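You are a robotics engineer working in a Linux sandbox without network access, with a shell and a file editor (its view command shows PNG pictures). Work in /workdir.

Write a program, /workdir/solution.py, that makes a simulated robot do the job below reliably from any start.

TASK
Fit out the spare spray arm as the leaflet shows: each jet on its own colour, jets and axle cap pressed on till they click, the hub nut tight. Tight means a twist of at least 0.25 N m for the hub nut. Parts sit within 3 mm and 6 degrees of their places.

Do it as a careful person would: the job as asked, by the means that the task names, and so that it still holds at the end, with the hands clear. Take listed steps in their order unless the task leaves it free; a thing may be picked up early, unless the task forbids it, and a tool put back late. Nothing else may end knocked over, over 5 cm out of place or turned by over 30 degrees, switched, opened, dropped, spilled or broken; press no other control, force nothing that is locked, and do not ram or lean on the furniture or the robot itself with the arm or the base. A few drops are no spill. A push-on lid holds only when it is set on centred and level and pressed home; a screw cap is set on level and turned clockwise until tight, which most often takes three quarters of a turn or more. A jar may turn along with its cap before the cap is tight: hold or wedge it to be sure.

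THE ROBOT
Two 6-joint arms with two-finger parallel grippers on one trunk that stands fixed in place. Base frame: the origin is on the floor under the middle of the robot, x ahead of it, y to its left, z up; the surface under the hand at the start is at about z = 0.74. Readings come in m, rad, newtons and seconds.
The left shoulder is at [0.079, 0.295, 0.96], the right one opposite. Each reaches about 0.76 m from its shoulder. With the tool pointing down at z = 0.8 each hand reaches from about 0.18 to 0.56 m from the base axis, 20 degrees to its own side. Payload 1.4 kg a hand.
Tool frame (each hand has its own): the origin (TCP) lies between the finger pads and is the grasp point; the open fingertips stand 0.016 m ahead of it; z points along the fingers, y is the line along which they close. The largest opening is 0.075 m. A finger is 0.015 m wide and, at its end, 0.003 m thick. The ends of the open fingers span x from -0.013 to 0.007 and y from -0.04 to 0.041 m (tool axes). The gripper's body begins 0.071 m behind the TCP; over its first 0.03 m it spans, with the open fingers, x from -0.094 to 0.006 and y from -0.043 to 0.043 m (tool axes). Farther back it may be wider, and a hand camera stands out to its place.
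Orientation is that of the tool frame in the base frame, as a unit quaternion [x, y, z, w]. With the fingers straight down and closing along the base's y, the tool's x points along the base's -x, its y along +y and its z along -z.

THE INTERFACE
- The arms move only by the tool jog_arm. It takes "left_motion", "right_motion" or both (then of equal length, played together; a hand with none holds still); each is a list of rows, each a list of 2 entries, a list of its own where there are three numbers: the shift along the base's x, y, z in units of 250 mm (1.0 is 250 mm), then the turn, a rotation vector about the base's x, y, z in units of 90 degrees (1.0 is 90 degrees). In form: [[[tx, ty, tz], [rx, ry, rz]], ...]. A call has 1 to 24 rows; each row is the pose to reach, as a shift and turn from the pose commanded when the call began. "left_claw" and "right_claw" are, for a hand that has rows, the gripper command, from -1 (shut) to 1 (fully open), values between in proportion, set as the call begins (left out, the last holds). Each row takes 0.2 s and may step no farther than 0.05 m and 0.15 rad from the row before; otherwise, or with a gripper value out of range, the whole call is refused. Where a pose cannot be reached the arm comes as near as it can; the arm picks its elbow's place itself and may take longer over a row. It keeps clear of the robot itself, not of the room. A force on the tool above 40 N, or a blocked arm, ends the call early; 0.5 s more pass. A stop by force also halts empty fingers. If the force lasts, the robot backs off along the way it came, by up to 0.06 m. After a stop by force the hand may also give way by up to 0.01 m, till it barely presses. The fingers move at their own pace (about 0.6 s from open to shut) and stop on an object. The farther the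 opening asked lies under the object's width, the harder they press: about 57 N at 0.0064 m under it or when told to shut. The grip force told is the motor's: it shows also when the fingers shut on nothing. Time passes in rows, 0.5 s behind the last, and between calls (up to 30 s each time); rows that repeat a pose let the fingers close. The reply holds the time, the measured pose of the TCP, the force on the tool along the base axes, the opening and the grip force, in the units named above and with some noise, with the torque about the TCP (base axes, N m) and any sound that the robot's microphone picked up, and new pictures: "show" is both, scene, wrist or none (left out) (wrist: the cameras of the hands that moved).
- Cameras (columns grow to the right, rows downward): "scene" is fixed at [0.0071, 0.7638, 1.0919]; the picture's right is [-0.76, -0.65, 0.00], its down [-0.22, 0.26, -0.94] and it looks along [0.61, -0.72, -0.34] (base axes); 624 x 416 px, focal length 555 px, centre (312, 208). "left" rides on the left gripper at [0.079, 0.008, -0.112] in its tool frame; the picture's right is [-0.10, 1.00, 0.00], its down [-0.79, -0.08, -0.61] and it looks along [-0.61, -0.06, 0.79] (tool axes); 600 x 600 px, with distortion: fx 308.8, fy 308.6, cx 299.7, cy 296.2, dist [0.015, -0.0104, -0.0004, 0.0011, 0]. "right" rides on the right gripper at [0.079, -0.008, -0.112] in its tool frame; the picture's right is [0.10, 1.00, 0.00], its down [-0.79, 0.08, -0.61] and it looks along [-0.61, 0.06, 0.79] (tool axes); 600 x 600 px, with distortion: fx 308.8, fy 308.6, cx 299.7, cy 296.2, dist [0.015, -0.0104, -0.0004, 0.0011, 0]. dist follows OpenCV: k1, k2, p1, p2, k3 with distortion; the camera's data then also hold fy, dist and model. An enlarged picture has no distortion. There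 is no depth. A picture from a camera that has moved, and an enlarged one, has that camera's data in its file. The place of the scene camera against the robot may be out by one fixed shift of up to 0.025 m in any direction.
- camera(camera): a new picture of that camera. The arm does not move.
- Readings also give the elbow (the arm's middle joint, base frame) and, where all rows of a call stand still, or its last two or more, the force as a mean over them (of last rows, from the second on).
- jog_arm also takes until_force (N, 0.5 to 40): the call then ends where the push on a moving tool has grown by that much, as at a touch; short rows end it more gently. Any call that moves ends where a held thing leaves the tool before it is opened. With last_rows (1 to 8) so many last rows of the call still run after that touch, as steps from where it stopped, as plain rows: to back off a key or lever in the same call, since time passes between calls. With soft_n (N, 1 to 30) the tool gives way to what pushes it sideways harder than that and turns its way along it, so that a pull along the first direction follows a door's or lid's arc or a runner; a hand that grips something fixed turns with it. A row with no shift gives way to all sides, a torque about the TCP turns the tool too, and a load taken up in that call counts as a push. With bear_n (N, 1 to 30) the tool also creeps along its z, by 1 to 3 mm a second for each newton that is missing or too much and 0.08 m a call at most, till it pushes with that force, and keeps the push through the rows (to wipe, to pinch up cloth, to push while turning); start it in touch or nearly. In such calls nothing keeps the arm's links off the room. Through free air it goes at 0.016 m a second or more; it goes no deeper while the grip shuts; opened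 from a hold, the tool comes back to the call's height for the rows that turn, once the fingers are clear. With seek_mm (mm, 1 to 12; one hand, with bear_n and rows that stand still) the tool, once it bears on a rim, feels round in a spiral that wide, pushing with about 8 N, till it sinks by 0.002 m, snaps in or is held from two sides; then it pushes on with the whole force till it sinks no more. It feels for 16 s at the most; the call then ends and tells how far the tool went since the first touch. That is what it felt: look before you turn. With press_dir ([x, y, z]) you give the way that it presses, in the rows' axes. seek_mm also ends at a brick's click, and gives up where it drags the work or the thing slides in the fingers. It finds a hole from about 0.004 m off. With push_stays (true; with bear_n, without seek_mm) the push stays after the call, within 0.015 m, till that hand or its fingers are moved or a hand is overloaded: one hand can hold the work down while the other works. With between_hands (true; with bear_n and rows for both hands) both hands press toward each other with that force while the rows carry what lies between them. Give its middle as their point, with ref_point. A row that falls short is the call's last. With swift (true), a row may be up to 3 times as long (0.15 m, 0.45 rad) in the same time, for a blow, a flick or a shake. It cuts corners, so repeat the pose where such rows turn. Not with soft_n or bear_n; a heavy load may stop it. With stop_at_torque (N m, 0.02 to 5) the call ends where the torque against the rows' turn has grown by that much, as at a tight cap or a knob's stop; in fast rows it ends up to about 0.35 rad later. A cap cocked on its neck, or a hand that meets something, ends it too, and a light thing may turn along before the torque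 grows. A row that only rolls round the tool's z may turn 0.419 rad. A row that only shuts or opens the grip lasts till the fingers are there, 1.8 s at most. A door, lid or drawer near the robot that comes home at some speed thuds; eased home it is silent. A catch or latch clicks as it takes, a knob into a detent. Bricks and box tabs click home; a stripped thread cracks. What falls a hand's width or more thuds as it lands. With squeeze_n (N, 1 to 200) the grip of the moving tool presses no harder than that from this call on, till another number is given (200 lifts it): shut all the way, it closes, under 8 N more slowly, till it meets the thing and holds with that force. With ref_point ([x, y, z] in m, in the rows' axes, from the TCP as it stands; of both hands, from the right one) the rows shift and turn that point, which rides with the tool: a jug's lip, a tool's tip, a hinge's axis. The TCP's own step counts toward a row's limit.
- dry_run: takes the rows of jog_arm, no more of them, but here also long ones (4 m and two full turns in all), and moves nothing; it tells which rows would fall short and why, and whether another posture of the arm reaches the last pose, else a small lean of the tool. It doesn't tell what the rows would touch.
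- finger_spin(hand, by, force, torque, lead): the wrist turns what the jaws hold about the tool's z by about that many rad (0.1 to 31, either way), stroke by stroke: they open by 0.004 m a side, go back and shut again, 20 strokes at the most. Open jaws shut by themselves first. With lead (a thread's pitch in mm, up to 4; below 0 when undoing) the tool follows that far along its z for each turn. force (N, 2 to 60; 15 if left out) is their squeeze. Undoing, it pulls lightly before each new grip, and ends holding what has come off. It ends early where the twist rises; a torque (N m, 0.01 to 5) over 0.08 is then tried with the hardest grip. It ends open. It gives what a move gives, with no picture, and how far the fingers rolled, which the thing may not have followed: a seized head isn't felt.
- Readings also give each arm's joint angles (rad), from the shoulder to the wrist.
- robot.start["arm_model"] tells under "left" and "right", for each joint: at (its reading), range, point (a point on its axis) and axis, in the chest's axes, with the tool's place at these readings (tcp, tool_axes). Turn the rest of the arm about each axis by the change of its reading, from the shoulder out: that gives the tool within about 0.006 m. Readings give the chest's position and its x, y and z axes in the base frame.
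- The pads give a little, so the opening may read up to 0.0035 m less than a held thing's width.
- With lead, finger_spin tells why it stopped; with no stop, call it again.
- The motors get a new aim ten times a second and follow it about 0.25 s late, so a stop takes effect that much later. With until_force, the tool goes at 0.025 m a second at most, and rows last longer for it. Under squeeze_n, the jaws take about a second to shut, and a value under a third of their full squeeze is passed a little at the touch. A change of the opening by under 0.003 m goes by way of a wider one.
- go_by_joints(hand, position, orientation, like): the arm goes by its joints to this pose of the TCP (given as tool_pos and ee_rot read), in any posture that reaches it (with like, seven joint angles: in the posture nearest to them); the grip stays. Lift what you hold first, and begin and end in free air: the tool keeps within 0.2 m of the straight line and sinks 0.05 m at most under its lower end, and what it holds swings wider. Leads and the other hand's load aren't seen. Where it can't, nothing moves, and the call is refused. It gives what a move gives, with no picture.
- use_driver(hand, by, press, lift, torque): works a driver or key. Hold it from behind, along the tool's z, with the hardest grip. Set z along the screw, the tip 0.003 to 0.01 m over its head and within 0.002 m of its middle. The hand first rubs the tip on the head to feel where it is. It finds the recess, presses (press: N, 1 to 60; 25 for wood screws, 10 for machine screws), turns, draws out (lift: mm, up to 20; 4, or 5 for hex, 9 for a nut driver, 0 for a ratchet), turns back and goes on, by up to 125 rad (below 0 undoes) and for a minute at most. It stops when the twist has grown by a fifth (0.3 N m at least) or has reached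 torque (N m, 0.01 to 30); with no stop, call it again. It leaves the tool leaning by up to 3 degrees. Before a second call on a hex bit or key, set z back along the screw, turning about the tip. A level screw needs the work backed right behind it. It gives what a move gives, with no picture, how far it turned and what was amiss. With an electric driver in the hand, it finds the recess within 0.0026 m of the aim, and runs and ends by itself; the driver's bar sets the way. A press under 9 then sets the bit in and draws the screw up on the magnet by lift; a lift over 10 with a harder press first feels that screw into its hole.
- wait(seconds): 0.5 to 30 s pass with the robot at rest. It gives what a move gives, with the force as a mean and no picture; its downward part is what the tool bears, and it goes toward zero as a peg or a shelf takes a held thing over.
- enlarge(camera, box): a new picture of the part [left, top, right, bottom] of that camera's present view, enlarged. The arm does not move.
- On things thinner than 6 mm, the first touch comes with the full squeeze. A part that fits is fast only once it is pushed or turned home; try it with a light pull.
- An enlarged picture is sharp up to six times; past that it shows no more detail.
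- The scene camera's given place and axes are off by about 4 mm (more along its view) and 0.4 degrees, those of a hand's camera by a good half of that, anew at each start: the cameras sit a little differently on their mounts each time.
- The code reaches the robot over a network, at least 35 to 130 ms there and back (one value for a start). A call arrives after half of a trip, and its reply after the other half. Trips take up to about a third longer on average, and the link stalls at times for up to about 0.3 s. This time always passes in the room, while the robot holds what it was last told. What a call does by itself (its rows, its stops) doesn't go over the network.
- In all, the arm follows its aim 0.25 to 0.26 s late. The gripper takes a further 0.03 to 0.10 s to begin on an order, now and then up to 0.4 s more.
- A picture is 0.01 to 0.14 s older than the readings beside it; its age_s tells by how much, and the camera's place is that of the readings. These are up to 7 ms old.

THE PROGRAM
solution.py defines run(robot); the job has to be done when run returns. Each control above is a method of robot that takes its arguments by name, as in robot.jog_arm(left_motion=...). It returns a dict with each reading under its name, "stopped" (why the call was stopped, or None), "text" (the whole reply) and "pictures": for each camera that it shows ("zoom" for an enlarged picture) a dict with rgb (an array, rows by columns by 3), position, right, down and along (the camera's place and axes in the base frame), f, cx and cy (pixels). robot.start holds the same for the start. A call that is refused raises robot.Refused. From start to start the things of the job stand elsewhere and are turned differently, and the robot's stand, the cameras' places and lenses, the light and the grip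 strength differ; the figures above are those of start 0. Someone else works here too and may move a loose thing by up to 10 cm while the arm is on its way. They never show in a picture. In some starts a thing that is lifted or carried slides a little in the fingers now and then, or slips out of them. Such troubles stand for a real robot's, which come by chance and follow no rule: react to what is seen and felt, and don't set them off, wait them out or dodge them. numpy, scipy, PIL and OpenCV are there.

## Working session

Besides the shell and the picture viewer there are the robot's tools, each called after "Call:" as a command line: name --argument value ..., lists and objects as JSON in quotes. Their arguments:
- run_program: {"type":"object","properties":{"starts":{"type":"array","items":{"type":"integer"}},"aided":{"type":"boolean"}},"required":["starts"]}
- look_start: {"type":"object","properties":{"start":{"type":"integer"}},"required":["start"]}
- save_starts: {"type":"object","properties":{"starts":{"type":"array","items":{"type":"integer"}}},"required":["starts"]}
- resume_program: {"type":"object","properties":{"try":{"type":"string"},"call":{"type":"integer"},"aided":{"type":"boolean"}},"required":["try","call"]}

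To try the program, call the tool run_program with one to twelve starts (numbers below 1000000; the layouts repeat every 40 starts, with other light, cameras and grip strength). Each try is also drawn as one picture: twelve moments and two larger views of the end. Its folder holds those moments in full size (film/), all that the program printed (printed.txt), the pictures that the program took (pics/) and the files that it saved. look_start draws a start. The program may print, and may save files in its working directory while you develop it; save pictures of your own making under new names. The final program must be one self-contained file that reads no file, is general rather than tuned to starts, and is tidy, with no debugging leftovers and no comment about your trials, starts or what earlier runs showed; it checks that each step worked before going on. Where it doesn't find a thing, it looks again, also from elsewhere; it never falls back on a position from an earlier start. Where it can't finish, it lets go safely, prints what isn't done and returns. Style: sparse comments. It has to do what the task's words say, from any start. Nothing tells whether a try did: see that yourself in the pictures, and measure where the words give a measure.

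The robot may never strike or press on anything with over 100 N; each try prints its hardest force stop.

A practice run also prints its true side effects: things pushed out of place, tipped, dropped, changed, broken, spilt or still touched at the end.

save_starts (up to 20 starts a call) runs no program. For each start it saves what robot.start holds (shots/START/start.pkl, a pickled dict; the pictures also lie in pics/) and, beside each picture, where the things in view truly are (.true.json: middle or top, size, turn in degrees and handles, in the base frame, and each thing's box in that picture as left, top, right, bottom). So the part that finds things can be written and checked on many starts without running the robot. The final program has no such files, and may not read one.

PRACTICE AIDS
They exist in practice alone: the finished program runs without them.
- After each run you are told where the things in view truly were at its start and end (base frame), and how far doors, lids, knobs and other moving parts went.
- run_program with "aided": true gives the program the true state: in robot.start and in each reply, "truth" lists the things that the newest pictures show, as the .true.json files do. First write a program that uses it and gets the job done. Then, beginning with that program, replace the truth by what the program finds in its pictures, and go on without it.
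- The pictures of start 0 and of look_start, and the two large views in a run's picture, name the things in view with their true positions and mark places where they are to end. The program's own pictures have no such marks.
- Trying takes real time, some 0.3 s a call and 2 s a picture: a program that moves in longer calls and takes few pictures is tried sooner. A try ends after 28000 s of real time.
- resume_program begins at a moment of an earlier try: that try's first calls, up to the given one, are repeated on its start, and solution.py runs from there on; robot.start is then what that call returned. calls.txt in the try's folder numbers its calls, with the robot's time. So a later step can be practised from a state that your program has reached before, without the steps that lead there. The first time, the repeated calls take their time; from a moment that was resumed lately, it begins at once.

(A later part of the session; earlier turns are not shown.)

```bash
cd /workdir && cat src/c_vision.py
```

```text
# ---------------------------------------------------------------- pictures

class View:
    """A hand camera's picture together with the pose of the tool that took it."""

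    def __init__(self, picture, tool, mount, gap):
        self.rgb = picture["rgb"].astype(np.float32)
        self.size = np.array(self.rgb.shape[1::-1])
        self.focal = np.array([picture["f"], picture.get("fy", picture["f"])])
        self.centre = np.array([picture["cx"], picture["cy"]])
        self.dist = np.array(picture.get("dist", np.zeros(5)), float)
        self.gap = gap
        self.mount = mount
        self.set_tool(tool)
        self.hidden = np.zeros(self.rgb.shape[:2], np.uint8)
        root = np.array([(-94, 0, -68), (10, 0, -68), (10, 34, -58)]) * MM
        for sign in 1, -1:
            for piece in FINGER[:5], np.vstack([FINGER[[0, 4, 5]], root]):
                self.hide((piece + [0, gap / 2, 0]) * [1, sign, 1] @ tool[1].T + tool[0], 1.5 * MM)
        self.hide(grid([-0.096, 0.012], [-0.045, 0.045], [-0.064, -0.14]) @ tool[1].T + tool[0], MM)

    def set_tool(self, tool):
        self.tool = tool
        self.pos, self.rot = tool[0] + tool[1] @ self.mount[0], tool[1] @ self.mount[1]

    def depth(self, points):
        return (points - self.pos) @ self.rot[:, 2]

    def scale(self, points):
        """Pixels per metre."""
        return self.focal[0] / np.maximum(self.depth(points), 0.01)

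    def project(self, points):
        c = (points - self.pos) @ self.rot
        z = np.maximum(c[..., 2], 0.005)
        x, y = c[..., 0] / z, c[..., 1] / z
        r = np.minimum(x * x + y * y, 2.5)
        k1, k2, p1, p2, k3 = self.dist
        gain = 1 + r * (k1 + r * (k2 + r * k3)) + 2 * (p1 * y + p2 * x).clip(-0.1, 0.1)
        return np.stack([x * gain + p2 * r, y * gain + p1 * r], -1) * self.focal + self.centre

    def on_level(self, pixels, z):
        lens = np.array([[self.focal[0], 0, self.centre[0]], [0, self.focal[1], self.centre[1]], [0, 0, 1]])
        flat = cv2.undistortPoints(np.asarray(pixels, float).reshape(-1, 1, 2), lens, self.dist)[:, 0]
        rays = np.c_[flat, np.ones(len(flat))] @ self.rot.T
        return self.pos + rays * ((z - self.pos[2]) / np.minimum(rays[:, 2:], -1e-3))

    def footprint(self, cell):
        """Grid lines over the part of the table that is seen steeply enough."""
        pixels = grid(*[np.linspace(4, size - 5, 20) for size in self.size])
        points = self.on_level(pixels, TABLE)
        points = np.vstack([points[self.sees(points)], self.pos, self.pos + 0.02])
        return [np.arange(low, high, cell) for low, high in zip(points.min(0), points.max(0))][:2]

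    def from_above(self, xs, ys, z):
        """The picture laid on a level grid, and where it is valid."""
        points = grid(xs, ys, [z]).reshape(len(xs), len(ys), 3)
        return self.sample(self.project(points)), self.sees(points)

    def sees(self, points):
        distance = norm(points - self.pos, axis=-1)
        return (self.shows(self.project(points)) & (self.depth(points) > 0.55 * distance)
                & (self.pos[2] - points[..., 2] > 0.8 * distance * np.minimum(1, distance / 0.8)))

    def hide(self, points, margin):
        hull = cv2.convexHull(np.round(self.project(points)).astype(np.int32))
        cv2.fillConvexPoly(self.hidden, hull, 1)
        cv2.polylines(self.hidden, [hull], True, 1, 1 + int(2 * margin * self.scale(points.mean(0))))

    def hide_part(self, shape, pos, axis):
        """Masks a part but for what shows through its bore."""
        before = self.hidden.copy()
        self.hide(shape.hull(pos, axis), MM)
        if shape.bore > 5 * MM:
            through = np.ones_like(before)
            for z in 0, shape.height:
                rim = self.project(circle(shape.bore - 0.8 * MM, z, 24)[0] @ swing(UP, axis).T + pos)
                through &= cv2.fillConvexPoly(0 * before, np.round(rim).astype(np.int32), 1)
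            self.hidden = np.where(through, before, self.hidden)

    def shows(self, pixels):
        inside = ((pixels > 2) & (pixels < self.size - 3)).all(-1)
        at = np.clip(np.round(pixels), 0, self.size - 1).astype(int)
        return inside & (self.hidden[at[..., 1], at[..., 0]] == 0)

    def sample(self, pixels):
        at = np.clip(pixels, -9, 9999).astype(np.float32).reshape(-1, *pixels.shape[-2:])
        got = cv2.remap(self.rgb, at, None, cv2.INTER_LINEAR, borderMode=cv2.BORDER_REPLICATE)
        return got.reshape(*pixels.shape[:-1], 3)

    def edge_normals(self, points, tangents):
        pixels = self.project(points)
        along = unit(self.project(points + 1e-4 * tangents) - pixels)
        return pixels, np.c_[-along[:, 1], along[:, 0]]

    def contrast(self, inner, outer, tints):
        """Edge strength, about 1 for a faint edge; with tints, the drop of that tint outward."""
        if tints is None:
            return norm(inner - outer, axis=-1) / (0.25 * np.sqrt((inner + outer).sum(-1) + 120))
        return ((inner - outer) * tints[:, None]).sum(-1) / 10

    def best_shift(self, points, tangents, tints, reach, skin=None, kind=None):
        """The shift in pixels that lays edges and a coloured skin best on the picture, and its score."""
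        pixels, normals = self.edge_normals(points, tangents)
        step = max(1.0, reach / 12)
        shifts = grid(*[np.arange(-int(reach / step), int(reach / step) + 1) * step] * 2)
        at = pixels[:, None] + shifts
        side = normals[:, None] * step
        strength = self.contrast(self.sample(at - side), self.sample(at + side), tints)
        score = (np.sqrt(strength.clip(0, 12)) * self.shows(at)).mean(0)
        if kind:
            at = self.project(skin)[:, None] + shifts
            score *= 0.2 + (likeness(self.sample(at), kind) * self.shows(at)).mean(0)
        best = (score * (1 - 0.08 * (norm(shifts, axis=1) / reach) ** 2)).argmax()
        return shifts[best], score[best]

    def edge_offsets(self, pixels, normals, tints, reach):
        """How far along each normal the best edge lies, and its strength."""
        steps = np.arange(-reach - 2.5, reach + 2.51, 0.5)
        strip = gaussian_filter1d(self.sample(pixels[:, None] + steps[:, None] * normals[:, None]), 1, axis=1)
        strength = self.contrast(strip[:, 3:-5], strip[:, 5:-3], tints)
        steps = steps[4:-4]
        mid, before, after = strength[:, 1:-1], strength[:, :-2], strength[:, 2:]
        peaks = np.where((mid > before) & (mid >= after), mid, 0)
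        pick = np.arange(len(pixels)), (peaks / (1 + (steps[1:-1] / reach) ** 2)).argmax(1)
        bend = np.minimum(before[pick] - 2 * mid[pick] + after[pick], -1e-6)
        return steps[1:-1][pick[1]] + np.clip(0.25 * (before[pick] - after[pick]) / bend, -1, 1), peaks[pick]


class Fit:
    """A rigid model laid on the edges of a view; spread is the doubt in its turn and position."""

    def __init__(self, view, model, pos, rot, spread, reaches, start=None, blur=0.35):
        prior = np.diag(1 / np.square(spread))
        self.pos, self.rot = start or (pos, rot)
        for reach in reaches:
            points, tangents, tints = model((view.pos - self.pos) @ self.rot)
            self.points = points @ self.rot.T + self.pos
            pixels, normals = view.edge_normals(self.points, tangents @ self.rot.T)
            offsets, strength = view.edge_offsets(pixels, normals, tints, reach)
            self.shown = view.shows(pixels)
            trust = np.clip(strength - 0.5, 0, 1) * self.shown
            slope = np.stack([((view.project(self.points + e) - pixels) * normals).sum(1)
                              for e in np.eye(3) * 1e-5], 1) * 1e5
            jacobian = np.c_[np.cross(self.points - self.pos, slope), slope]
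            away = np.r_[turn_of(self.rot @ rot.T), self.pos - pos]
            width, misfit = max(blur, reach / 4), offsets
            for _ in range(5):
                weights = trust / (1 + (misfit / width) ** 2) / (3 * width) ** 2
                self.covariance = np.linalg.inv(jacobian.T * weights @ jacobian + prior)
                step = self.covariance @ (jacobian.T @ (weights * offsets) - prior @ away)
                misfit = offsets - jacobian @ step
            self.pos, self.rot = self.pos + step[3:], turn(step[:3]) @ self.rot
        self.agrees = (trust > 0.3) & (np.abs(misfit) < 2.2 * width)
        self.support = self.agrees.sum() / max(self.shown.sum(), 1)


def fit_part(view, kind, pos, axis, doubt, spread, bore=True):
    """Looks for a part within doubt of pos; quality tells how well outline and colour agree."""
    shape, rot, scale = SHAPES[kind], swing(UP, axis), view.scale(pos)
    eye = (view.pos - pos) @ rot
    points, tangents, skin = (p @ rot.T for p in (*shape.edges(eye, bore), shape.skin(eye)))
    deep = min(doubt, 3 * spread[5])
    depths = np.linspace(-deep, deep, 1 + 2 * int(deep * scale * shape.radius / view.depth(pos) / 2))
    trials = []
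    for at in pos + unit(pos - view.pos) * (depths - depths.mean())[:, None]:
        shift, score = view.best_shift(points + at, tangents, None, max(3, doubt * scale), skin + at, kind)
        trials.append((score, at + view.rot[:, :2] @ shift / scale))
    start = max(trials, key=lambda t: t[0])[1]
    fine = max(1.5, (0.45 * MM + shape.rough) * scale)
    fit = Fit(view, lambda eye: (*shape.edges(eye, bore), None), pos, rot, spread,
              (fine + 0.7 * MM * scale, fine + 0.3 * MM * scale, fine, fine), (start, rot),
              max(0.45, shape.rough * scale))
    fit.quality = (0.3 + 0.7 * fit.support) * stands_out(view, kind, fit.pos, fit.rot)
    return fit


def stands_out(view, kind, pos, rot):
    """How far a part's place has its colour and differs from what lies around it, from 0 to 1."""
    shape = SHAPES[kind]
    skin = view.project(shape.skin((view.pos - pos) @ rot) @ rot.T + pos)
    hull, ways = view.project(shape.hull(pos, rot[:, 2])), circle(1, 0, 32)[0][:, :2]
    outline, step = hull[(hull @ ways.T).argmax(0)], ways * (1.2 + 1.2 * MM * view.scale(pos))
    shown = view.shows(outline + step) & view.shows(outline - step)
    if shown.sum() < 8 or not view.shows(skin).any():
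        return 0.0
    inner, outer = view.sample(outline - step)[shown], view.sample(outline + step)[shown]
    differs = 1 - likeness(outer, kind)
    if kind in ("seal", "bush", "nut", "cap"):
        differs = ramp(norm(np.log((inner + 8) / (outer + 8)), axis=1), 0.08, 0.25)
    colour = likeness(view.sample(skin)[view.shows(skin)], kind).mean()
    return ramp(colour, 0.05, 0.6) * ramp(differs.mean(), 0.3, 0.9) * min(1, 0.5 + shown.mean())


def best_of(fits, least):
    best = max(fits, key=lambda fit: fit.quality)
    return best if best.quality > least else None


def resting_part(view, kind, middle, levels):
    """A loose part near middle, upright on one of the levels or toppled on the last, or None."""
    shape = SHAPES[kind]
    upright = best_of([fit_part(view, kind, np.r_[middle[:2], z], UP, 0.012, [0.005] * 3 + [0.02, 0.02, 0.003],
                                z == levels[-1]) for z in levels], -1)
    if upright.quality > 0.85:
        return upright
    if upright.quality > 0.3:
        middle = upright.pos
    fits = []
    tilts = [90, 118] if shape is JET else [115] if kind == "bush" else [90]
    for tilt, heading in np.r_[[[180, 0]], grid(tilts, np.arange(0, 360, 30))] * DEG:
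        axis = about_z(heading) @ [np.sin(tilt), 0, np.cos(tilt)]
        pos = middle - axis * shape.height / 2
        pos[2] += levels[-1] - shape.hull(pos, axis)[:, 2].min()
        fits.append(fit_part(view, kind, pos, axis, 0.006, [0.15 if tilt < 3 else 0.005] * 3 + [0.02, 0.02, 0.002]))
        fits[-1].quality -= 0.08
    return best_of([upright] + fits, 0.6)


def held_part(view, kind, pos, axis):
    """A part between the fingers, which may have slid or swung there, or None."""
    fits = [fit_part(view, kind, pos, axis, 0.004, [0.05] * 3 + [0.003] * 3)]
    if fits[0].quality < 0.85:
        half = SHAPES[kind].height / 2
        for angle in np.arange(-36, 37, 12) * DEG:
            swung = turn(view.tool[1][:, 1] * angle) @ axis
            fits.append(fit_part(view, kind, pos + (axis - swung) * half, swung, 0.008, [0.1] * 3 + [0.004] * 3))
            fits[-1].quality -= 0.04
    return best_of(fits, 0.55)


def part_on_post(view, kind, seat, travel):
    """A part that is on a post, at most travel above its seat, or None."""
    fits = [fit_part(view, kind, seat + UP * rise, UP, 0.002, [0.03] * 3 + [0.0004, 0.0004, 0.004], False)
            for rise in np.arange(0, travel + 0.002, 0.004)]
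    return best_of([fit for fit in fits if norm((fit.pos - seat)[:2]) < 0.004] or fits[:1], 0.6)


def arm_edges(eye, covered):
    """The coloured rings, the dots on the bare stubs and the hub's dark mouth."""
    edges = [(*circle(MOUTH_RADIUS, HUB_TOP, 40), "dark")]
    for i, (xy, kind) in enumerate(zip(STUBS, STUB_KINDS)):
        toward = np.arctan2(eye[1] - xy[1], eye[0] - xy[0])
        arc = 1.7 if i in covered else 2.1
        points, tangents = circle(RING_RADIUS, DECK, toward + np.linspace(-arc, arc, 28))
        edges.append((points + np.r_[xy, 0], tangents, kind))
        if i not in covered:
            points, tangents = circle(DOT_RADIUS, STUB_TOP, 12)
            edges.append((points + np.r_[xy, 0], tangents, "dark"))
    return (np.vstack([e[0] for e in edges]), np.vstack([e[1] for e in edges]),
            np.vstack([np.tile(TINTS[e[2]], (len(e[0]), 1)) for e in edges]))


def fit_arm(view, pos, rot, covered, tilt_doubt):
    """The spray arm near a known pose, or None."""
    points, tangents, tints = arm_edges((view.pos - pos) @ rot, covered)
    points, tangents = points @ rot.T + pos, tangents @ rot.T
    shown = view.shows(view.project(points))
    if shown.sum() < 45:
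        return None
    scale = np.median(view.scale(points[shown]))
    shift, _ = view.best_shift(points[shown], tangents[shown], tints[shown], max(4, 6 * MM * scale))
    fit = Fit(view, lambda eye: arm_edges(eye, covered), pos, rot, [tilt_doubt] * 2 + [0.06] + [0.02] * 3,
              (6, 5, 4, 2.5, 1.5, 1.5), (pos + view.rot[:, :2] @ shift / scale, rot))
    return fit if fit.agrees.sum() >= 40 and fit.support > 0.5 else None


def camera_shift(views):
    """How far a hand camera sits off its given place, from the outline of the open fingers."""
    points, tangents = [], []
    for sign in 1, -1:
        corners = (FINGER + [0, views[0].gap / 2, 0]) * [1, sign, 1]
        for a, b, count in zip(corners, corners[1:], (14, 5, 2, 10, 12)):
            t = (np.arange(count)[:, None] + 1) / (count + 1)
            points.append(a + t * (b - a))
            tangents.append(unit(b - a) + 0 * t)
    points, tangents = np.vstack(points), np.vstack(tangents)
    found = []
    for view in views:
        pos, rot = view.tool
        hidden, view.hidden = view.hidden, 0 * view.hidden
        trials = []
        for at in pos + view.rot[:, 2] * np.arange(-10, 11, 2)[:, None] * MM:
            shift, score = view.best_shift(points @ rot.T + at, tangents @ rot.T, None, 12)
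            trials.append((score, at + view.rot[:, :2] @ shift / view.scale(at)))
        start = max(trials, key=lambda t: t[0])[1]
        fit = Fit(view, lambda eye: (points, tangents, None), pos, rot, [1e-5] * 3 + [0.004] * 3,
                  (4, 2.5, 1.5, 1.5), (start, rot))
        found.append((pos - fit.pos) @ rot)
        view.hidden = hidden
    return np.median(found, axis=0)


def ramp(values, zero, one):
    return np.clip((values - zero) / (one - zero), 0, 1)


def likeness(rgb, kind):
    """How well colours suit a kind of thing, from 0 to 1."""
    logs = np.log(rgb + 8)
    red, yellow, light = logs[..., 0] - logs[..., 1], logs[..., 1] - logs[..., 2], logs.max(-1)
    if kind == "red jet":
        return ramp(red - yellow, 0.28, 0.5) * ramp(red, 0.5, 0.7)
    if kind == "blue jet":
        return ramp(-yellow - red, 0.35, 0.7) * ramp(-yellow, 0.1, 0.3)
    if kind == "yellow jet":
        return ramp(yellow - red, 0.35, 0.55) * ramp(yellow - 2.2 * red, 0, 0.2) * ramp(red, -0.2, -0.1)
    if kind == "washer":
        return ramp(yellow, 0.5, 0.65) * ramp(red - 0.3 * yellow, -0.02, 0.1) * ramp(light, 4.3, 4.8)
    if kind == "disc":
        return ramp(-red, 0.2, 0.45) * ramp(yellow, 0, 0.2)
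    if kind == "bush":
        return ramp(red, 0.24, 0.14) * ramp(yellow, -0.03, 0.04) * ramp(yellow, 0.45, 0.3) * ramp(light, 4.6, 5.1)
    if kind == "wood":
        return ramp(red, 0.2, 0.3) * ramp(red - yellow, 0.45, 0.3) * ramp(red - yellow, -0.15, -0.05)
    grey = ramp(np.abs(red), 0.26, 0.14) * ramp(np.abs(yellow), 0.32, 0.2)
    if kind == "nut":
        return grey * ramp(light, 5.35, 5.1)
    if kind in ("seal", "cap"):
        return grey * ramp(light, 4.7, 4.2)
    return grey


def spot_arm(view):
    """A rough pose of the spray arm from the pattern of its coloured rings, or None."""
    grey = likeness(view.rgb, "grey")
    spots = []
    for kind in sorted(set(STUB_KINDS)):
        mask = ((likeness(view.rgb, kind) > 0.15) & (view.hidden == 0)).astype(np.uint8)
        for x, y, w, h, _ in cv2.connectedComponentsWithStats(cv2.dilate(mask, np.ones((5, 5))))[2][1:]:
            at = view.on_level([x + w / 2 - 0.5, y + h / 2 - 0.5], TABLE + DECK)[0]
            if 0.01 < (max(w, h) - 4) / view.scale(at) < 0.045 and grey[max(0, y - 3):y + h + 3, max(0, x - 3):x + w + 3].mean() > 0.25:
                spots.append((kind, complex(at[0], at[1])))
    if len(spots) < 3:
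        return None
    places = np.array([s[1] for s in spots])
    suits = np.array([[s[0] == kind for s in spots] for kind in STUB_KINDS])
    model = STUBS[:, 0] + 1j * STUBS[:, 1]
    pairs = np.argwhere(suits)
    best = 2.4, None, None
    for i, a in pairs:
        for j, b in pairs[pairs[:, 0] > i]:
            gain = (places[a] - places[b]) / (model[i] - model[j])
            if 0.82 < abs(gain) < 1.2:
                origin = places[a] - gain * model[i]
                misses = np.where(suits, np.abs((origin + gain * model)[:, None] - places), 1).min(1)
                score = np.maximum(0, 1 - (misses / 0.012) ** 2).sum() - 2 * abs(abs(gain) - 1)
                best = max(best, (score, origin, gain), key=lambda t: t[0])
    _, origin, gain = best
    if gain is None:
        return None
    hub = view.pos + (np.array([origin.real, origin.imag, TABLE + DECK]) - view.pos) / abs(gain)
    return hub - DECK * UP, about_z(np.angle(gain))


def spot_parts(view, allowed):
    """Kinds and places of round things of the right size and colour."""
    cell = 2 * MM
    xs, ys = view.footprint(cell)
    ways = circle(1, 0, 16)[0][:, :2]
    rims = []
    for level in 2, 9, 16:
        top, valid = view.from_above(xs, ys, TABLE + level * MM)
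        gx, gy = np.gradient(cv2.GaussianBlur(np.log(top + 16), (0, 0), 0.6), axis=(0, 1))
        xx, xy, yy = (gx * gx).sum(-1), (gx * gy).sum(-1), (gy * gy).sum(-1)
        slopes = np.sqrt(np.abs([c * c * xx + 2 * c * s * xy + s * s * yy for c, s in ways[:8].tolist()]))
        edges = np.sqrt(ramp(slopes - np.roll(slopes, 4, 0), 0.025, 0.3)) * valid
        rims.append(np.array([cv2.dilate(e, np.ones((3, 3))) for e in edges]))
    rims = np.max(rims, axis=0)
    distance = norm(grid(*[np.arange(-19, 20)] * 2), axis=1).reshape(39, 39) * cell
    zone = allowed(grid(xs, ys)).reshape(len(xs), len(ys))
    for kind, shape in SHAPES.items():
        outline = np.mean([np.roll(rims[i % 8], -np.round(way * (shape.radius - 0.5 * MM) / cell).astype(int), (0, 1))
                           for i, way in enumerate(ways)], axis=0)
        face = (distance < shape.radius - 2 * MM) & (distance > shape.bore + MM)
        around = (distance > shape.radius + 4 * MM) & (distance < shape.radius + 10 * MM)
        suits = cv2.filter2D(likeness(top, kind) * valid, -1, face / face.sum() - 0.4 * around / around.sum())
        score = cv2.GaussianBlur(outline * suits, (0, 0), 0.8) * zone
        peaks = np.argwhere((score > 0.22) & (score == cv2.dilate(score, np.ones((11, 11)))))
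        for i, j in sorted(peaks, key=lambda p: -score[tuple(p)])[:4]:
            yield kind, np.array([xs[i], ys[j]])
```

```bash
cd /workdir && cat src/d_bench.py src/e_hand.py
```

```text
# ---------------------------------------------------------------- the bench

CELL = 2 * MM
MAP_X, MAP_Y = np.arange(0, 0.95, CELL), np.arange(-0.85, 0.85, CELL)
TRAY_HALF, TRAY_RIM, TRAY_FLOOR, PEDESTAL = np.array([0.15, 0.08]), 15 * MM, 4 * MM, 12 * MM
ARM_OUTLINE = np.array([(-15, -213), (15, -213), (29, 0), (15, 213), (-15, 213), (-29, 0)]) * MM
ROBOT_FRONT = 0.125


def cells(points):
    at = np.round((points[..., :2] - [MAP_X[0], MAP_Y[0]]) / CELL).astype(int)
    return at[..., 0].clip(0, len(MAP_X) - 1), at[..., 1].clip(0, len(MAP_Y) - 1)


def paint(heights, points, height):
    """Raises a map to height under the hull of the points."""
    hull = cv2.convexHull(np.stack(cells(points)[::-1], 1).astype(np.int32))
    np.maximum(heights, cv2.fillConvexPoly(0 * heights, hull, float(height)), out=heights)


def disc_kernel(radius):
    return cv2.getStructuringElement(cv2.MORPH_ELLIPSE, (2 * round(radius / CELL) + 1,) * 2)


def placed(outline, pose, z=0.0):
    return np.c_[outline, np.full(len(outline), z)] @ pose[1].T + pose[0]


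def tray_corners(grow):
    return (TRAY_HALF + grow) * [(1, 1), (-1, 1), (-1, -1), (1, -1)]


def tray_edges(grow=0.0):
    corners, t = tray_corners(grow), np.linspace(0.1, 0.9, 16)[:, None, None]
    sides = np.roll(corners, -1, 0) - corners
    flat = np.zeros(3), np.eye(3)
    return (placed((corners + t * sides).reshape(-1, 2), flat, TRAY_RIM - MM),
            placed(unit(sides + 0 * t).reshape(-1, 2), flat), np.tile(TINTS["tray"], (64, 1)))


class Part:
    """A loose part: where its foot is, which way its axis points, and how sure the sighting was."""

    def __init__(self, kind, pos, axis=UP, weight=1.0):
        self.kind, self.shape, self.pos, self.axis, self.weight = kind, SHAPES[kind], pos, axis, weight
        self.scale = self.regrips = 0

    def middle(self):
        return self.pos + self.axis * self.shape.height / 2

    def overlaps(self, other):
        return norm((self.middle() - other.middle())[:2]) < 0.9 * (self.shape.radius + other.shape.radius)


class Seat:
    """A place on the spray arm: the part goes on at height top and ends with its foot at height foot."""

    def __init__(self, kind, xy, top, foot):
        self.kind, self.shape, self.xy, self.top, self.foot = kind, SHAPES[kind], xy, top, foot * MM
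        self.clicks = kind == "cap" or self.shape is JET
        self.tried = self.clicked = self.filled = False

    def point(self, arm, z):
        return arm[0] + arm[1] @ np.r_[self.xy, z]


class Room:
    """A height map, for judging how closely a hand passes things."""

    def __init__(self, heights):
        self.heights = heights
        self.margins = [(TABLE + cv2.dilate(heights + margin * MM * (heights > 6 * MM), disc_kernel(margin * MM)), weight)
                        for margin, weight in ((0, 6), (2, 1.5), (4, 0.4), (8, 0.1), (16, 0.02))]

    def cost(self, points):
        at = cells(points)
        return sum(weight * np.clip((tops[at] - points[..., 2]).max(-1) / MM, 0, 5) for tops, weight in self.margins)

    def level_under(self, points):
        """How high the lowest of the points should pass there."""
        above = points[:, 2] - points[:, 2].min()
        return np.clip((self.margins[-1][0][cells(points)] - above).max(), TABLE + 0.036, TABLE + 0.078)


class Bench:
    """What is known of the things on the table."""

    def __init__(self, calibration):
        self.calibration = calibration
        self.seats = [Seat(kind, xy, STUB_TOP, 18) for kind, xy in zip(STUB_KINDS, STUBS)] + [
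            Seat("seal", HUB, HUB_TOP, 20), Seat("bush", HUB, HUB_TOP, 26), Seat("nut", HUB, HUB_TOP, 47),
            Seat("washer", AXLE, AXLE_TOP, 18), Seat("disc", AXLE, AXLE_TOP, 23), Seat("cap", AXLE, AXLE_TOP, 38)]
        self.parts, self.trays = [], []
        self.clutter = np.zeros((len(MAP_X), len(MAP_Y)), np.float32)
        self.bare = self.crowded = self.clutter > 0

    def covered_stubs(self):
        return {i for i in range(len(STUBS)) if self.seats[i].filled}

    def chart(self, views):
        """Maps the bare wood, the trays, the other things in the way and the parts."""
        self.bare, seen = self.bare & False, self.bare & False
        for view in views:
            top, valid = view.from_above(MAP_X, MAP_Y, TABLE)
            self.bare |= valid & (cv2.blur(likeness(top, "wood"), (3, 3)) > 0.6)
            seen |= valid
        self.trays = [tray for tray in (self.find_tray(seen, side) for side in (1, -1)) if tray]
        for view in views:
            self.refit_trays(view)
        known = self.bare.astype(np.float32)
        for tray in self.trays:
            paint(known, placed(tray_corners(0.008), tray), 1)
        arm = self.calibration.arm_pose()
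        paint(known, placed(ARM_OUTLINE * [1.5, 1.03], arm), 1)
        self.clutter[:], self.parts = 0, []
        other = cv2.morphologyEx((known == 0).astype(np.uint8), cv2.MORPH_OPEN, disc_kernel(0.012))
        depth = cv2.distanceTransform(other, cv2.DIST_L2, 5) * CELL
        self.crowded = cv2.dilate((depth > 0.04).astype(np.uint8), disc_kernel(0.03)) > 0
        sightings = [part for view in views for part in self.sightings(view)]
        for part in sightings:
            same = [p for p in sightings if p.kind == part.kind and p.overlaps(part)]
            best = max(same, key=lambda p: p.weight * p.scale)
            self.parts.append(Part(part.kind, best.pos, UP, sum(sorted(p.weight for p in same)[-2:]) / 2))
        self.thin_out()
        for part in self.parts:
            if part.weight > 0.4:
                paint(known, part.pos + circle(part.shape.radius + 0.008, 0, 12)[0], 1)
        # Behind the spray arm stand the leaflet and the wall; elsewhere lie only low things.
        tallest = np.where(MAP_X > arm[0][0] + 0.13, 0.3, 0.06)[:, None]
        self.clutter[:] = np.minimum(0.02 + 2 * depth, tallest) * other * (known == 0)
        self.clutter[MAP_X < ROBOT_FRONT] = 0.19

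    def find_tray(self, seen, side):
        evidence = np.where(self.bare, -1.0, seen)
        arm = self.calibration.arm_pose()[0]
        places = grid(np.arange(-0.2, 0.15, 0.004), side * np.arange(0.2, 0.52, 0.004), [0]) + arm
        best = 0.9, None
        for yaw in np.arange(-30, 31, 2) * DEG:
            inner, outer = (evidence[cells(places[:, None] + tray_edges(grow)[0] @ about_z(yaw).T)].mean(1)
                            for grow in (-0.009, 0.005))
            score = inner - outer
            best = max(best, (score.max(), (places[score.argmax()], about_z(yaw))), key=lambda t: t[0])
        return best[1]

    def refit_trays(self, view):
        for i, (pos, rot) in enumerate(self.trays):
            reach = 6 * MM * min(view.scale(pos), 1800)
            fit = Fit(view, lambda eye: tray_edges(), pos, rot, [1e-5, 1e-5, 0.03, 0.005, 0.005, 1e-5],
                      (reach + 2, reach / 2 + 1.5, 2.5, 2), blur=0.7)
            if fit.agrees.sum() > 15 and fit.support > 0.6:
                self.trays[i] = fit.pos, fit.rot

    def in_tray(self, pos):
        return any(np.all(np.abs((pos[:2] - p[:2]) @ r[:2, :2]) < TRAY_HALF) for p, r in self.trays)

    def floor(self, pos):
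        return TABLE + TRAY_FLOOR * self.in_tray(pos)

    def rests(self, kind, pos):
        """The heights at which a part's foot may rest there, the likeliest first."""
        return [TABLE + PEDESTAL] * (kind in ("seal", "washer") and self.in_tray(pos)) + [self.floor(pos)]

    def fixtures(self):
        """Point hulls of what stands up from the spray arm."""
        arm = self.calibration.arm_pose()
        hulls = [seat.shape.hull(seat.point(arm, seat.foot), UP) for seat in self.seats if seat.filled]
        posts = [(xy, RING_RADIUS, DECK) for xy in STUBS] + [(xy, 4 * MM, STUB_TOP) for xy in STUBS]
        for xy, radius, top in posts + [(HUB, 23 * MM, 20 * MM), (HUB, 12 * MM, HUB_TOP), (AXLE, 5 * MM, AXLE_TOP)]:
            hulls.append(np.vstack([placed(circle(radius, 0, 12)[0][:, :2] + xy, arm, z) for z in (DECK, top)]))
        return hulls

    def sightings(self, view):
        hidden, view.hidden = view.hidden, view.hidden.copy()
        for hull in self.fixtures():
            if view.depth(hull).min() > 0.03:
                view.hide(hull, 3 * MM)
        parts = []
        for kind, xy in spot_parts(view, lambda points: ~self.crowded[cells(points)] & (points[:, 0] > ROBOT_FRONT)):
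            z = self.rests(kind, xy)[0]
            fit = fit_part(view, kind, np.r_[xy, z], UP, 0.005, [0.01] * 5 + [0.002], z < TABLE + PEDESTAL)
            if fit.quality > 0.45:
                parts.append(Part(kind, fit.pos, UP, fit.quality**2))
                parts[-1].scale = view.scale(fit.pos) * fit.shown.mean() ** 2
        view.hidden = hidden
        return parts

    def scan(self, view):
        """Brings the trays and parts up to date with a new view."""
        self.refit_trays(view)
        fresh = sorted(self.sightings(view), key=lambda p: -p.weight)
        for part in self.parts:
            same = [p for p in fresh if p.kind == part.kind and norm(p.middle() - part.middle()) < 0.018]
            fresh = [p for p in fresh if p not in same]
            in_plain_view = view.sees(part.middle() + circle(part.shape.radius + 0.008, 0, 12)[0]).all()
            if same and in_plain_view and view.scale(part.pos) > 900:
                part.pos = part.pos + (same[0].middle() - part.middle()) * [1, 1, 0]
                part.weight = max(part.weight, 0.8 * same[0].weight)
            elif not same and in_plain_view and view.scale(part.pos) > 900:
                part.weight *= 0.5
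        for part in fresh:
            part.weight *= 0.8 * min(1, part.scale / 900)
        self.parts += fresh
        self.thin_out()

    def thin_out(self):
        """Of sightings in one place only the likeliest stays; a ring outranks what shows in its bore."""
        kept = []
        for part in sorted(self.parts, key=lambda p: -p.weight * (0.7 if p.kind == "cap" else 1)):
            if part.weight > 0.12 and not any(part.overlaps(other) for other in kept):
                kept.append(part)
        self.parts = kept

    def heights(self, without=None):
        heights = self.clutter.copy()
        for tray in self.trays:
            outer, inner = placed(tray_corners(0), tray), placed(tray_corners(-0.005), tray)
            paint(heights, outer, TRAY_FLOOR)
            for i in range(4):
                paint(heights, np.vstack([outer[[i - 1, i]], inner[[i - 1, i]]]), TRAY_RIM)
        hulls = [part.shape.hull(part.pos, part.axis) for part in self.parts if part is not without and part.weight > 0.3]
        for hull in hulls + self.fixtures() + [placed(ARM_OUTLINE, self.calibration.arm_pose(), DECK)]:
            paint(heights, hull, hull[:, 2].max() - TABLE)
        return heights

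    def room(self, without=None):
        return Room(self.heights(without))

    def room_at(self, seat):
        """The room without the seat's own post and what lies under the seat."""
        heights = self.heights()
        own = 0 * heights
        paint(own, seat.point(self.calibration.arm_pose(), 0) + circle(0.03, 0, 24)[0], 1)
        paint(own, placed(ARM_OUTLINE * 1.1, self.calibration.arm_pose()), 0.5)
        return Room(np.where((own == 1) | (own > 0) & (heights < DECK + MM), 0, heights))

    def free_spots(self, hands, without=None):
        """Bare places between the trays for setting a part down, the best first."""
        free = (self.heights(without) == 0) & self.bare
        space = cv2.distanceTransform(free.astype(np.uint8), cv2.DIST_L2, 5) * CELL
        spots = grid(np.arange(-0.15, 0.13, 0.01), np.arange(-0.26, 0.261, 0.01), [0]) + self.calibration.arm_pose()[0]
        spots = spots[(space[cells(spots)] > 0.03) & (spots[:, 0] > 0.26)]
        costs = -3 * np.minimum(space[cells(spots)], 0.065)
        for hand in hands:
            costs += np.abs(hand.distance(spots) - 0.38) ** 2 * 4
        best = []
        for spot in spots[np.argsort(costs)]:
            if len(best) < 6 and all(norm(spot - other) > 0.04 for other in best):
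                best.append(spot)
        return best


# ---------------------------------------------------------------- arms

class Setback(Exception):
    """A step did not work out."""


class Calibration:
    """Kalman filter over the errors of both robot arms and the spray arm's place on the table."""

    def __init__(self):
        self.state = np.r_[ERROR_MEAN, ERROR_MEAN, 0.5, 0, 0]
        self.covariance = np.diag(np.r_[ERROR_SPREAD, ERROR_SPREAD, 1, 1, 3] ** 2)

    @staticmethod
    def span(side):
        return slice(0, 15) if side > 0 else slice(15, 30)

    def errors(self, side):
        return self.state[self.span(side)]

    def arm_pose(self, state=None):
        x, y, yaw = (self.state if state is None else state)[30:]
        return np.array([x, y, TABLE]), about_z(yaw)

    def loosen_arm(self, shift):
        self.covariance[30:, 30:] += np.diag([shift, shift, 4 * shift]) ** 2

    def update(self, side, reading, view, fit):
        """Takes in a sighting of the spray arm; returns its pose as that hand now finds it."""
        seen_pos, seen_rot = (fit.pos - view.tool[0]) @ view.tool[1], view.tool[1].T @ fit.rot

        def misfit(state):
            pos, rot = true_pose(*reading, side, state[self.span(side)])
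            arm_pos, arm_rot = self.arm_pose(state)
            return np.r_[turn_of(rot @ seen_rot @ arm_rot.T), pos + rot @ seen_pos - arm_pos]

        for moved in 0, 0.004, 0.1:
            self.loosen_arm(moved)
            state = self.state.copy()
            state[32] += wrap(np.arctan2(fit.rot[1, 0], fit.rot[0, 0]) - state[32])
            for _ in range(2):
                left = misfit(state)
                slope = np.stack([(misfit(state + e) - left) * 1e5 for e in np.eye(33) * 1e-5], 1)
                play = slope[:, self.span(side)][:, :6] * BACKLASH
                noise = 2 * fit.covariance + play @ play.T + np.diag([1e-3] * 3 + [3e-4] * 3) ** 2
                weight = np.linalg.inv(slope @ self.covariance @ slope.T + noise)
                surprise = left + slope @ (self.state - state)
                gain = self.covariance @ slope.T @ weight
                state = self.state - gain @ surprise
            if surprise @ weight @ surprise < 25:
                break
        keep = np.eye(33) - gain @ slope
        self.state, self.covariance = state, keep @ self.covariance @ keep.T + gain @ noise @ gain.T
        left = misfit(state)
        left -= 2 * fit.covariance @ np.linalg.solve(noise, left)
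        pos, rot = self.arm_pose()
        return pos + left[3:], turn(left[:3]) @ rot


def grip_pose(spot, yaw, lean):
    """The tool's pose for a grip round the plumb line through spot, its lowest corner at that height."""
    rot = tool_rotation(yaw, lean)
    if lean >= 0:
        corner, short = FINGER[3] * [1, 0, 1], np.interp(lean / DEG, [0, 20, 35, 45], [6.9, 3.5, 1, 0])
    else:
        corner, short = FINGER[1], np.interp(lean / DEG, [-35, -20, 0], [0, -3.5, -7.2])
    return spot - about_z(yaw)[:, 0] * short * MM - rot @ corner, rot


def raised(pose, by):
    return pose[0] + UP * by, pose[1]


class Hand:
    """One arm. Its poses are true ones unless they are called motor poses."""

    def __init__(self, robot, name, calibration):
        self.robot, self.name, self.calibration = robot, name, calibration
        self.side = 1 if name == "left" else -1
        self.sounds = ""
        self.read(robot.start)
        self.command = self.reading
        self.camera_shift = np.zeros(3)
        self.mounts = []
        self.load = None
        self.wide = self.view_of(robot.start["pictures"][name])

    def read(self, reply):
        def get(key):
            return np.array(reply[f"{self.name}_{key}"])

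        self.reply = reply
        self.reading = get("tool_pos"), Rotation.from_quat(get("ee_rot")).as_matrix()
        self.force, self.moment = get("contact_force"), get("moment")
        self.gap = float(get("finger_gap"))
        self.sounds += " ".join(line for line in reply["text"].splitlines() if line.startswith("heard"))

    def pose(self):
        return true_pose(*self.reading, self.side, self.calibration.errors(self.side))

    def at(self, point):
        pos, rot = self.pose()
        return pos + rot @ point

    def motor(self, pos, rot):
        return motor_pose(pos, rot, self.side, self.calibration.errors(self.side))

    def reaches(self, pos, rot, spare=0.004):
        return within_reach(*self.motor(pos, rot), self.side, spare)

    def distance(self, point):
        return norm((point - shoulder(self.side))[..., :2], axis=-1)

    def outline(self, gaps):
        """Points on the fingers, the gripper's body and its camera, in the tool's frame."""
        fingers = [(x, sign * (gap / 2 / MM + np.interp(z, [-45, -12, 16], [20, 7, 2.5])), z)
                   for z in (15.9, 11, 6, 0, -8, -16, -25, -35, -45) for gap in gaps for sign in (1, -1)
                   for x in np.linspace(-7.7 + 0.8 * (z - 15.9), 6.4, 7)]
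        body = grid(np.linspace(-94, 8, 7), np.linspace(-45, 45, 7), [-68, -100])
        motor = grid([-76, -44, -12], [-32, 0, 32], [-135, -170, -200])
        pos, rot = self.mount()
        camera = (grid(*[np.linspace(-12.5, 12.5, 4)] * 3) - [0, 0, 12]) * MM @ rot.T + pos
        return np.vstack([np.vstack([fingers, body, motor]) * MM, camera])

    def carried(self):
        """The load in the base frame."""
        return Part(self.load.kind, self.at(self.load.pos), self.pose()[1] @ self.load.axis)

    def holds(self):
        return self.load is not None and self.gap > 0.6 * self.load.shape.width

    def view_of(self, picture):
        pos, rot = self.reading
        axes = Rotation.from_matrix(np.array([picture[k] for k in ("right", "down", "along")]).T).as_matrix()
        self.mounts.append(np.r_[(picture["position"] - pos) @ rot, turn_of(rot.T @ axes)])
        self.reading = pos, axes @ self.mount()[1].T
        view = View(picture, self.pose(), self.mount(), self.gap)
        view.hand, view.reading = self, self.reading
        return view

    def mount(self):
        mount = np.median(self.mounts[:40], axis=0)
        return mount[:3] + self.camera_shift, turn(mount[3:])

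    def correct(self, view):
        """Brings an older view up to the present calibration."""
        view.mount = self.mount()
        view.set_tool(true_pose(*view.reading, self.side, self.calibration.errors(self.side)))
        return view

    def look(self):
        return self.view_of(self.robot.camera(camera=self.name)["pictures"][self.name])

    def look_closely(self, point, radius):
        self.wide.set_tool(self.pose())
        half = int(np.clip(radius * self.wide.scale(point), 50, 200))
        middle = np.clip(self.wide.project(point), half, self.wide.size - half).astype(int)
        box = np.r_[middle - half, middle + half].tolist()
        return self.view_of(self.robot.enlarge(camera=self.name, box=box)["pictures"]["zoom"])

    def rows(self, poses):
        return [[((p - self.command[0]) / 0.25).tolist(), (turn_of(r @ self.command[1].T) * 2 / np.pi).tolist()]
                for p, r in poses]

    def play(self, poses, opening=None, **options):
        """Runs through motor poses; returns why it was stopped, or None."""
        if opening is not None:
            options[self.name + "_claw"] = float(np.clip(opening / 0.0375 - 1, -1, 1))
        for i in range(0, len(poses), 24):
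            batch = poses[i:i + 24]
            self.read(self.robot.jog_arm(**{self.name + "_motion": self.rows(batch)}, **options))
            stopped = self.reply["stopped"] or ("out of reach" if "out of reach" in self.reply["text"] else None)
            self.command = self.reading if stopped or "bear_n" in options else batch[-1]
            if stopped:
                return stopped
        return None

    def glide(self, goals, step=0.03, swivel=0.12, **options):
        """Straight moves from one motor pose to the next."""
        poses, (pos, rot) = [], self.command
        for goal in goals:
            shift, spin = goal[0] - pos, turn_of(goal[1] @ rot.T)
            count = max(1, int(np.ceil(max(norm(shift) / step, norm(spin) / swivel))))
            poses += [(pos + shift * t, turn(spin * t) @ rot) for t in np.arange(1, count + 1) / count]
            pos, rot = goal
        return self.play(poses, **options)

    def go(self, *poses, **options):
        """Straight moves that begin in free air."""
        if (norm(self.reading[0] - self.command[0]) > 5 * MM
                or norm(turn_of(self.reading[1] @ self.command[1].T)) > 1.5 * DEG):
            self.command = self.reading
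        stopped = self.glide([self.motor(*pose) for pose in poses], **options)
        self.check_load()
        if stopped and norm(self.pose()[0] - poses[-1][0]) > 6 * MM:
            raise Setback(f"the {self.name} hand was stopped: {stopped}")

    def check_load(self):
        if self.load and not self.holds():
            raise Setback(f"the {self.load.kind} is not in the fingers")

    def shift(self, by, **options):
        return self.glide([(self.command[0] + by, self.command[1])], **options)

    def grip(self, opening, **options):
        return self.play([self.command], opening, **options)

    def sag(self):
        """How far the tool is held up above its command."""
        return self.reading[0][2] - self.command[0][2]

    def bears(self, force=7):
        return self.force[2] > force and self.sag() > 3 * MM or self.sag() > (2 + force) * MM

    def lower(self, point, goal, step, steer=0.6, force=7, until=None):
        """Sinks a point of the tool's frame to goal in short steps; False if it is held up before."""
        for _ in range(60):
            miss = goal - self.at(point)
            if miss[2] > -0.7 * MM or until and until():
                return True
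            if self.bears(force) or self.shift(np.r_[steer * miss[:2].clip(-0.004, 0.004), max(miss[2], -step)]):
                break
        return False

    def ease_off(self):
        if self.sag() > 3 * MM:
            self.shift(UP * (1.2 * self.sag() - 2 * MM))

    def nearest_in_reach(self, pos, rot):
        outward = about_z(bearing(pos, self.side))[:, 0]
        for by in sorted(np.arange(-0.08, 0.0801, 0.005), key=abs):
            if self.reaches(pos + by * outward, rot, 0.001):
                return pos + by * outward, rot
        return pos, rot

    def route(self, goal, room):
        """Poses that lead up, over what is in the way and down to goal."""
        points = self.outline([max(self.gap, 0.03)])
        if self.load:
            points = np.vstack([points, self.load.shape.hull(self.load.pos, self.load.axis)])
        ends = self.pose(), goal
        states = np.array([np.r_[pos, yaw_and_lean(rot)] for pos, rot in ends])
        for state in states:
            state[3] = bearing(state[:3], self.side) + wrap(state[3] - bearing(state[:3], self.side))
        change = states[1] - states[0]
        count = 2 + int(max(norm(change[:3]) / 0.027, norm(change[3:]) / 0.11))
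        routes = []
        for bow in 0, 0.04, 0.08, 0.13:
            poses = []
            for t in np.linspace(0, 1, count):
                state = states[0] + t * change
                state[0] -= bow * np.sqrt(4 * t * (1 - t))
                state[0] = max(state[0], min(0.26, *states[:, 0] + np.array([t, 1 - t]) * count * 0.02))
                poses.append((state[:3], tool_rotation(*state[3:])))
            poses[-1] = goal
            clouds = [points @ rot.T + pos for pos, rot in poses]
            level = max(room.level_under(cloud) for cloud in clouds)
            lifts = [max(0, level - cloud[:, 2].min()) for cloud in clouds]
            costs = [room.cost(cloud + UP * lift) for cloud, lift in zip(clouds, lifts)]
            routes.append((max(costs) + bow, [raised(pose, lift) for pose, lift in zip(poses, lifts)]))
            if max(costs) <= max(costs[0], costs[-1]):
                break
        return [self.nearest_in_reach(*pose) for pose in min(routes, key=lambda r: r[0])[1]] + [goal]

    def travel(self, goal, room, **options):
        self.go(*self.route(goal, room), **options)

    def clears_robot(self, goal, room):
        poses = self.route(goal, room)
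        poses = [self.motor(*pose) for pose in poses[::-(1 + len(poses) // 24)][::-1]]
        return "robot" not in self.robot.dry_run(**{self.name + "_motion": self.rows(poses)})["text"]

    def vantage(self, point, height, room, aside=0.0):
        """A pose from which the camera has a clear view of a point on the table, or None."""
        yaw, points = bearing(point, self.side) + aside, self.outline([0.075])
        for slant, off_axis in grid([20, 28, 10, 36, 0, 44, -10, 52, -20], [14, 7]) * DEG:
            eye = point + height * (UP - np.tan(slant) * about_z(yaw)[:, 0])
            rot = tool_rotation(yaw, slant - off_axis)
            pos = eye - rot @ self.mount()[0]
            if min(eye[0], pos[0]) > 0.2 and self.reaches(pos, rot, 0.008) and not room.cost(points @ rot.T + pos):
                return pos, rot
        return None

    def stances(self, spot, gaps, room, leans, yaws=None, rise=0.02, pose_of=grip_pose):
        """For each lean the best way to stand at spot, as (cost, yaw, lean), the best first."""
        heading, points = bearing(spot, self.side), self.outline(gaps)
        yaws = heading + np.arange(-110, 111, 10) * DEG if yaws is None else np.array(yaws)
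        turns = np.array([about_z(yaw).T for yaw in yaws])
        found = []
        for lean in leans:
            pos, rot = pose_of(spot, 0, lean)
            costs = (room.cost((points @ rot.T + pos - spot) @ turns + spot)
                     + 0.4 * wrap(yaws - 0.7 * heading) ** 2 + 4 * (lean - 8 * DEG) ** 2)
            options = []
            for cost, yaw in sorted(zip(costs, yaws)):
                pose = pose_of(spot, yaw, lean)
                if not within_reach(*pose, self.side, -0.03, -0.1) or options and cost > min(options)[0]:
                    continue
                for spare, extra in (0.007, 0), (0.003, 0.5), (0.0003, 2):
                    if self.reaches(*pose, spare) and self.reaches(*raised(pose, rise), spare):
                        options.append((cost + extra, yaw, lean))
                        break
            found += sorted(options)[:1]
        return sorted(found)
```

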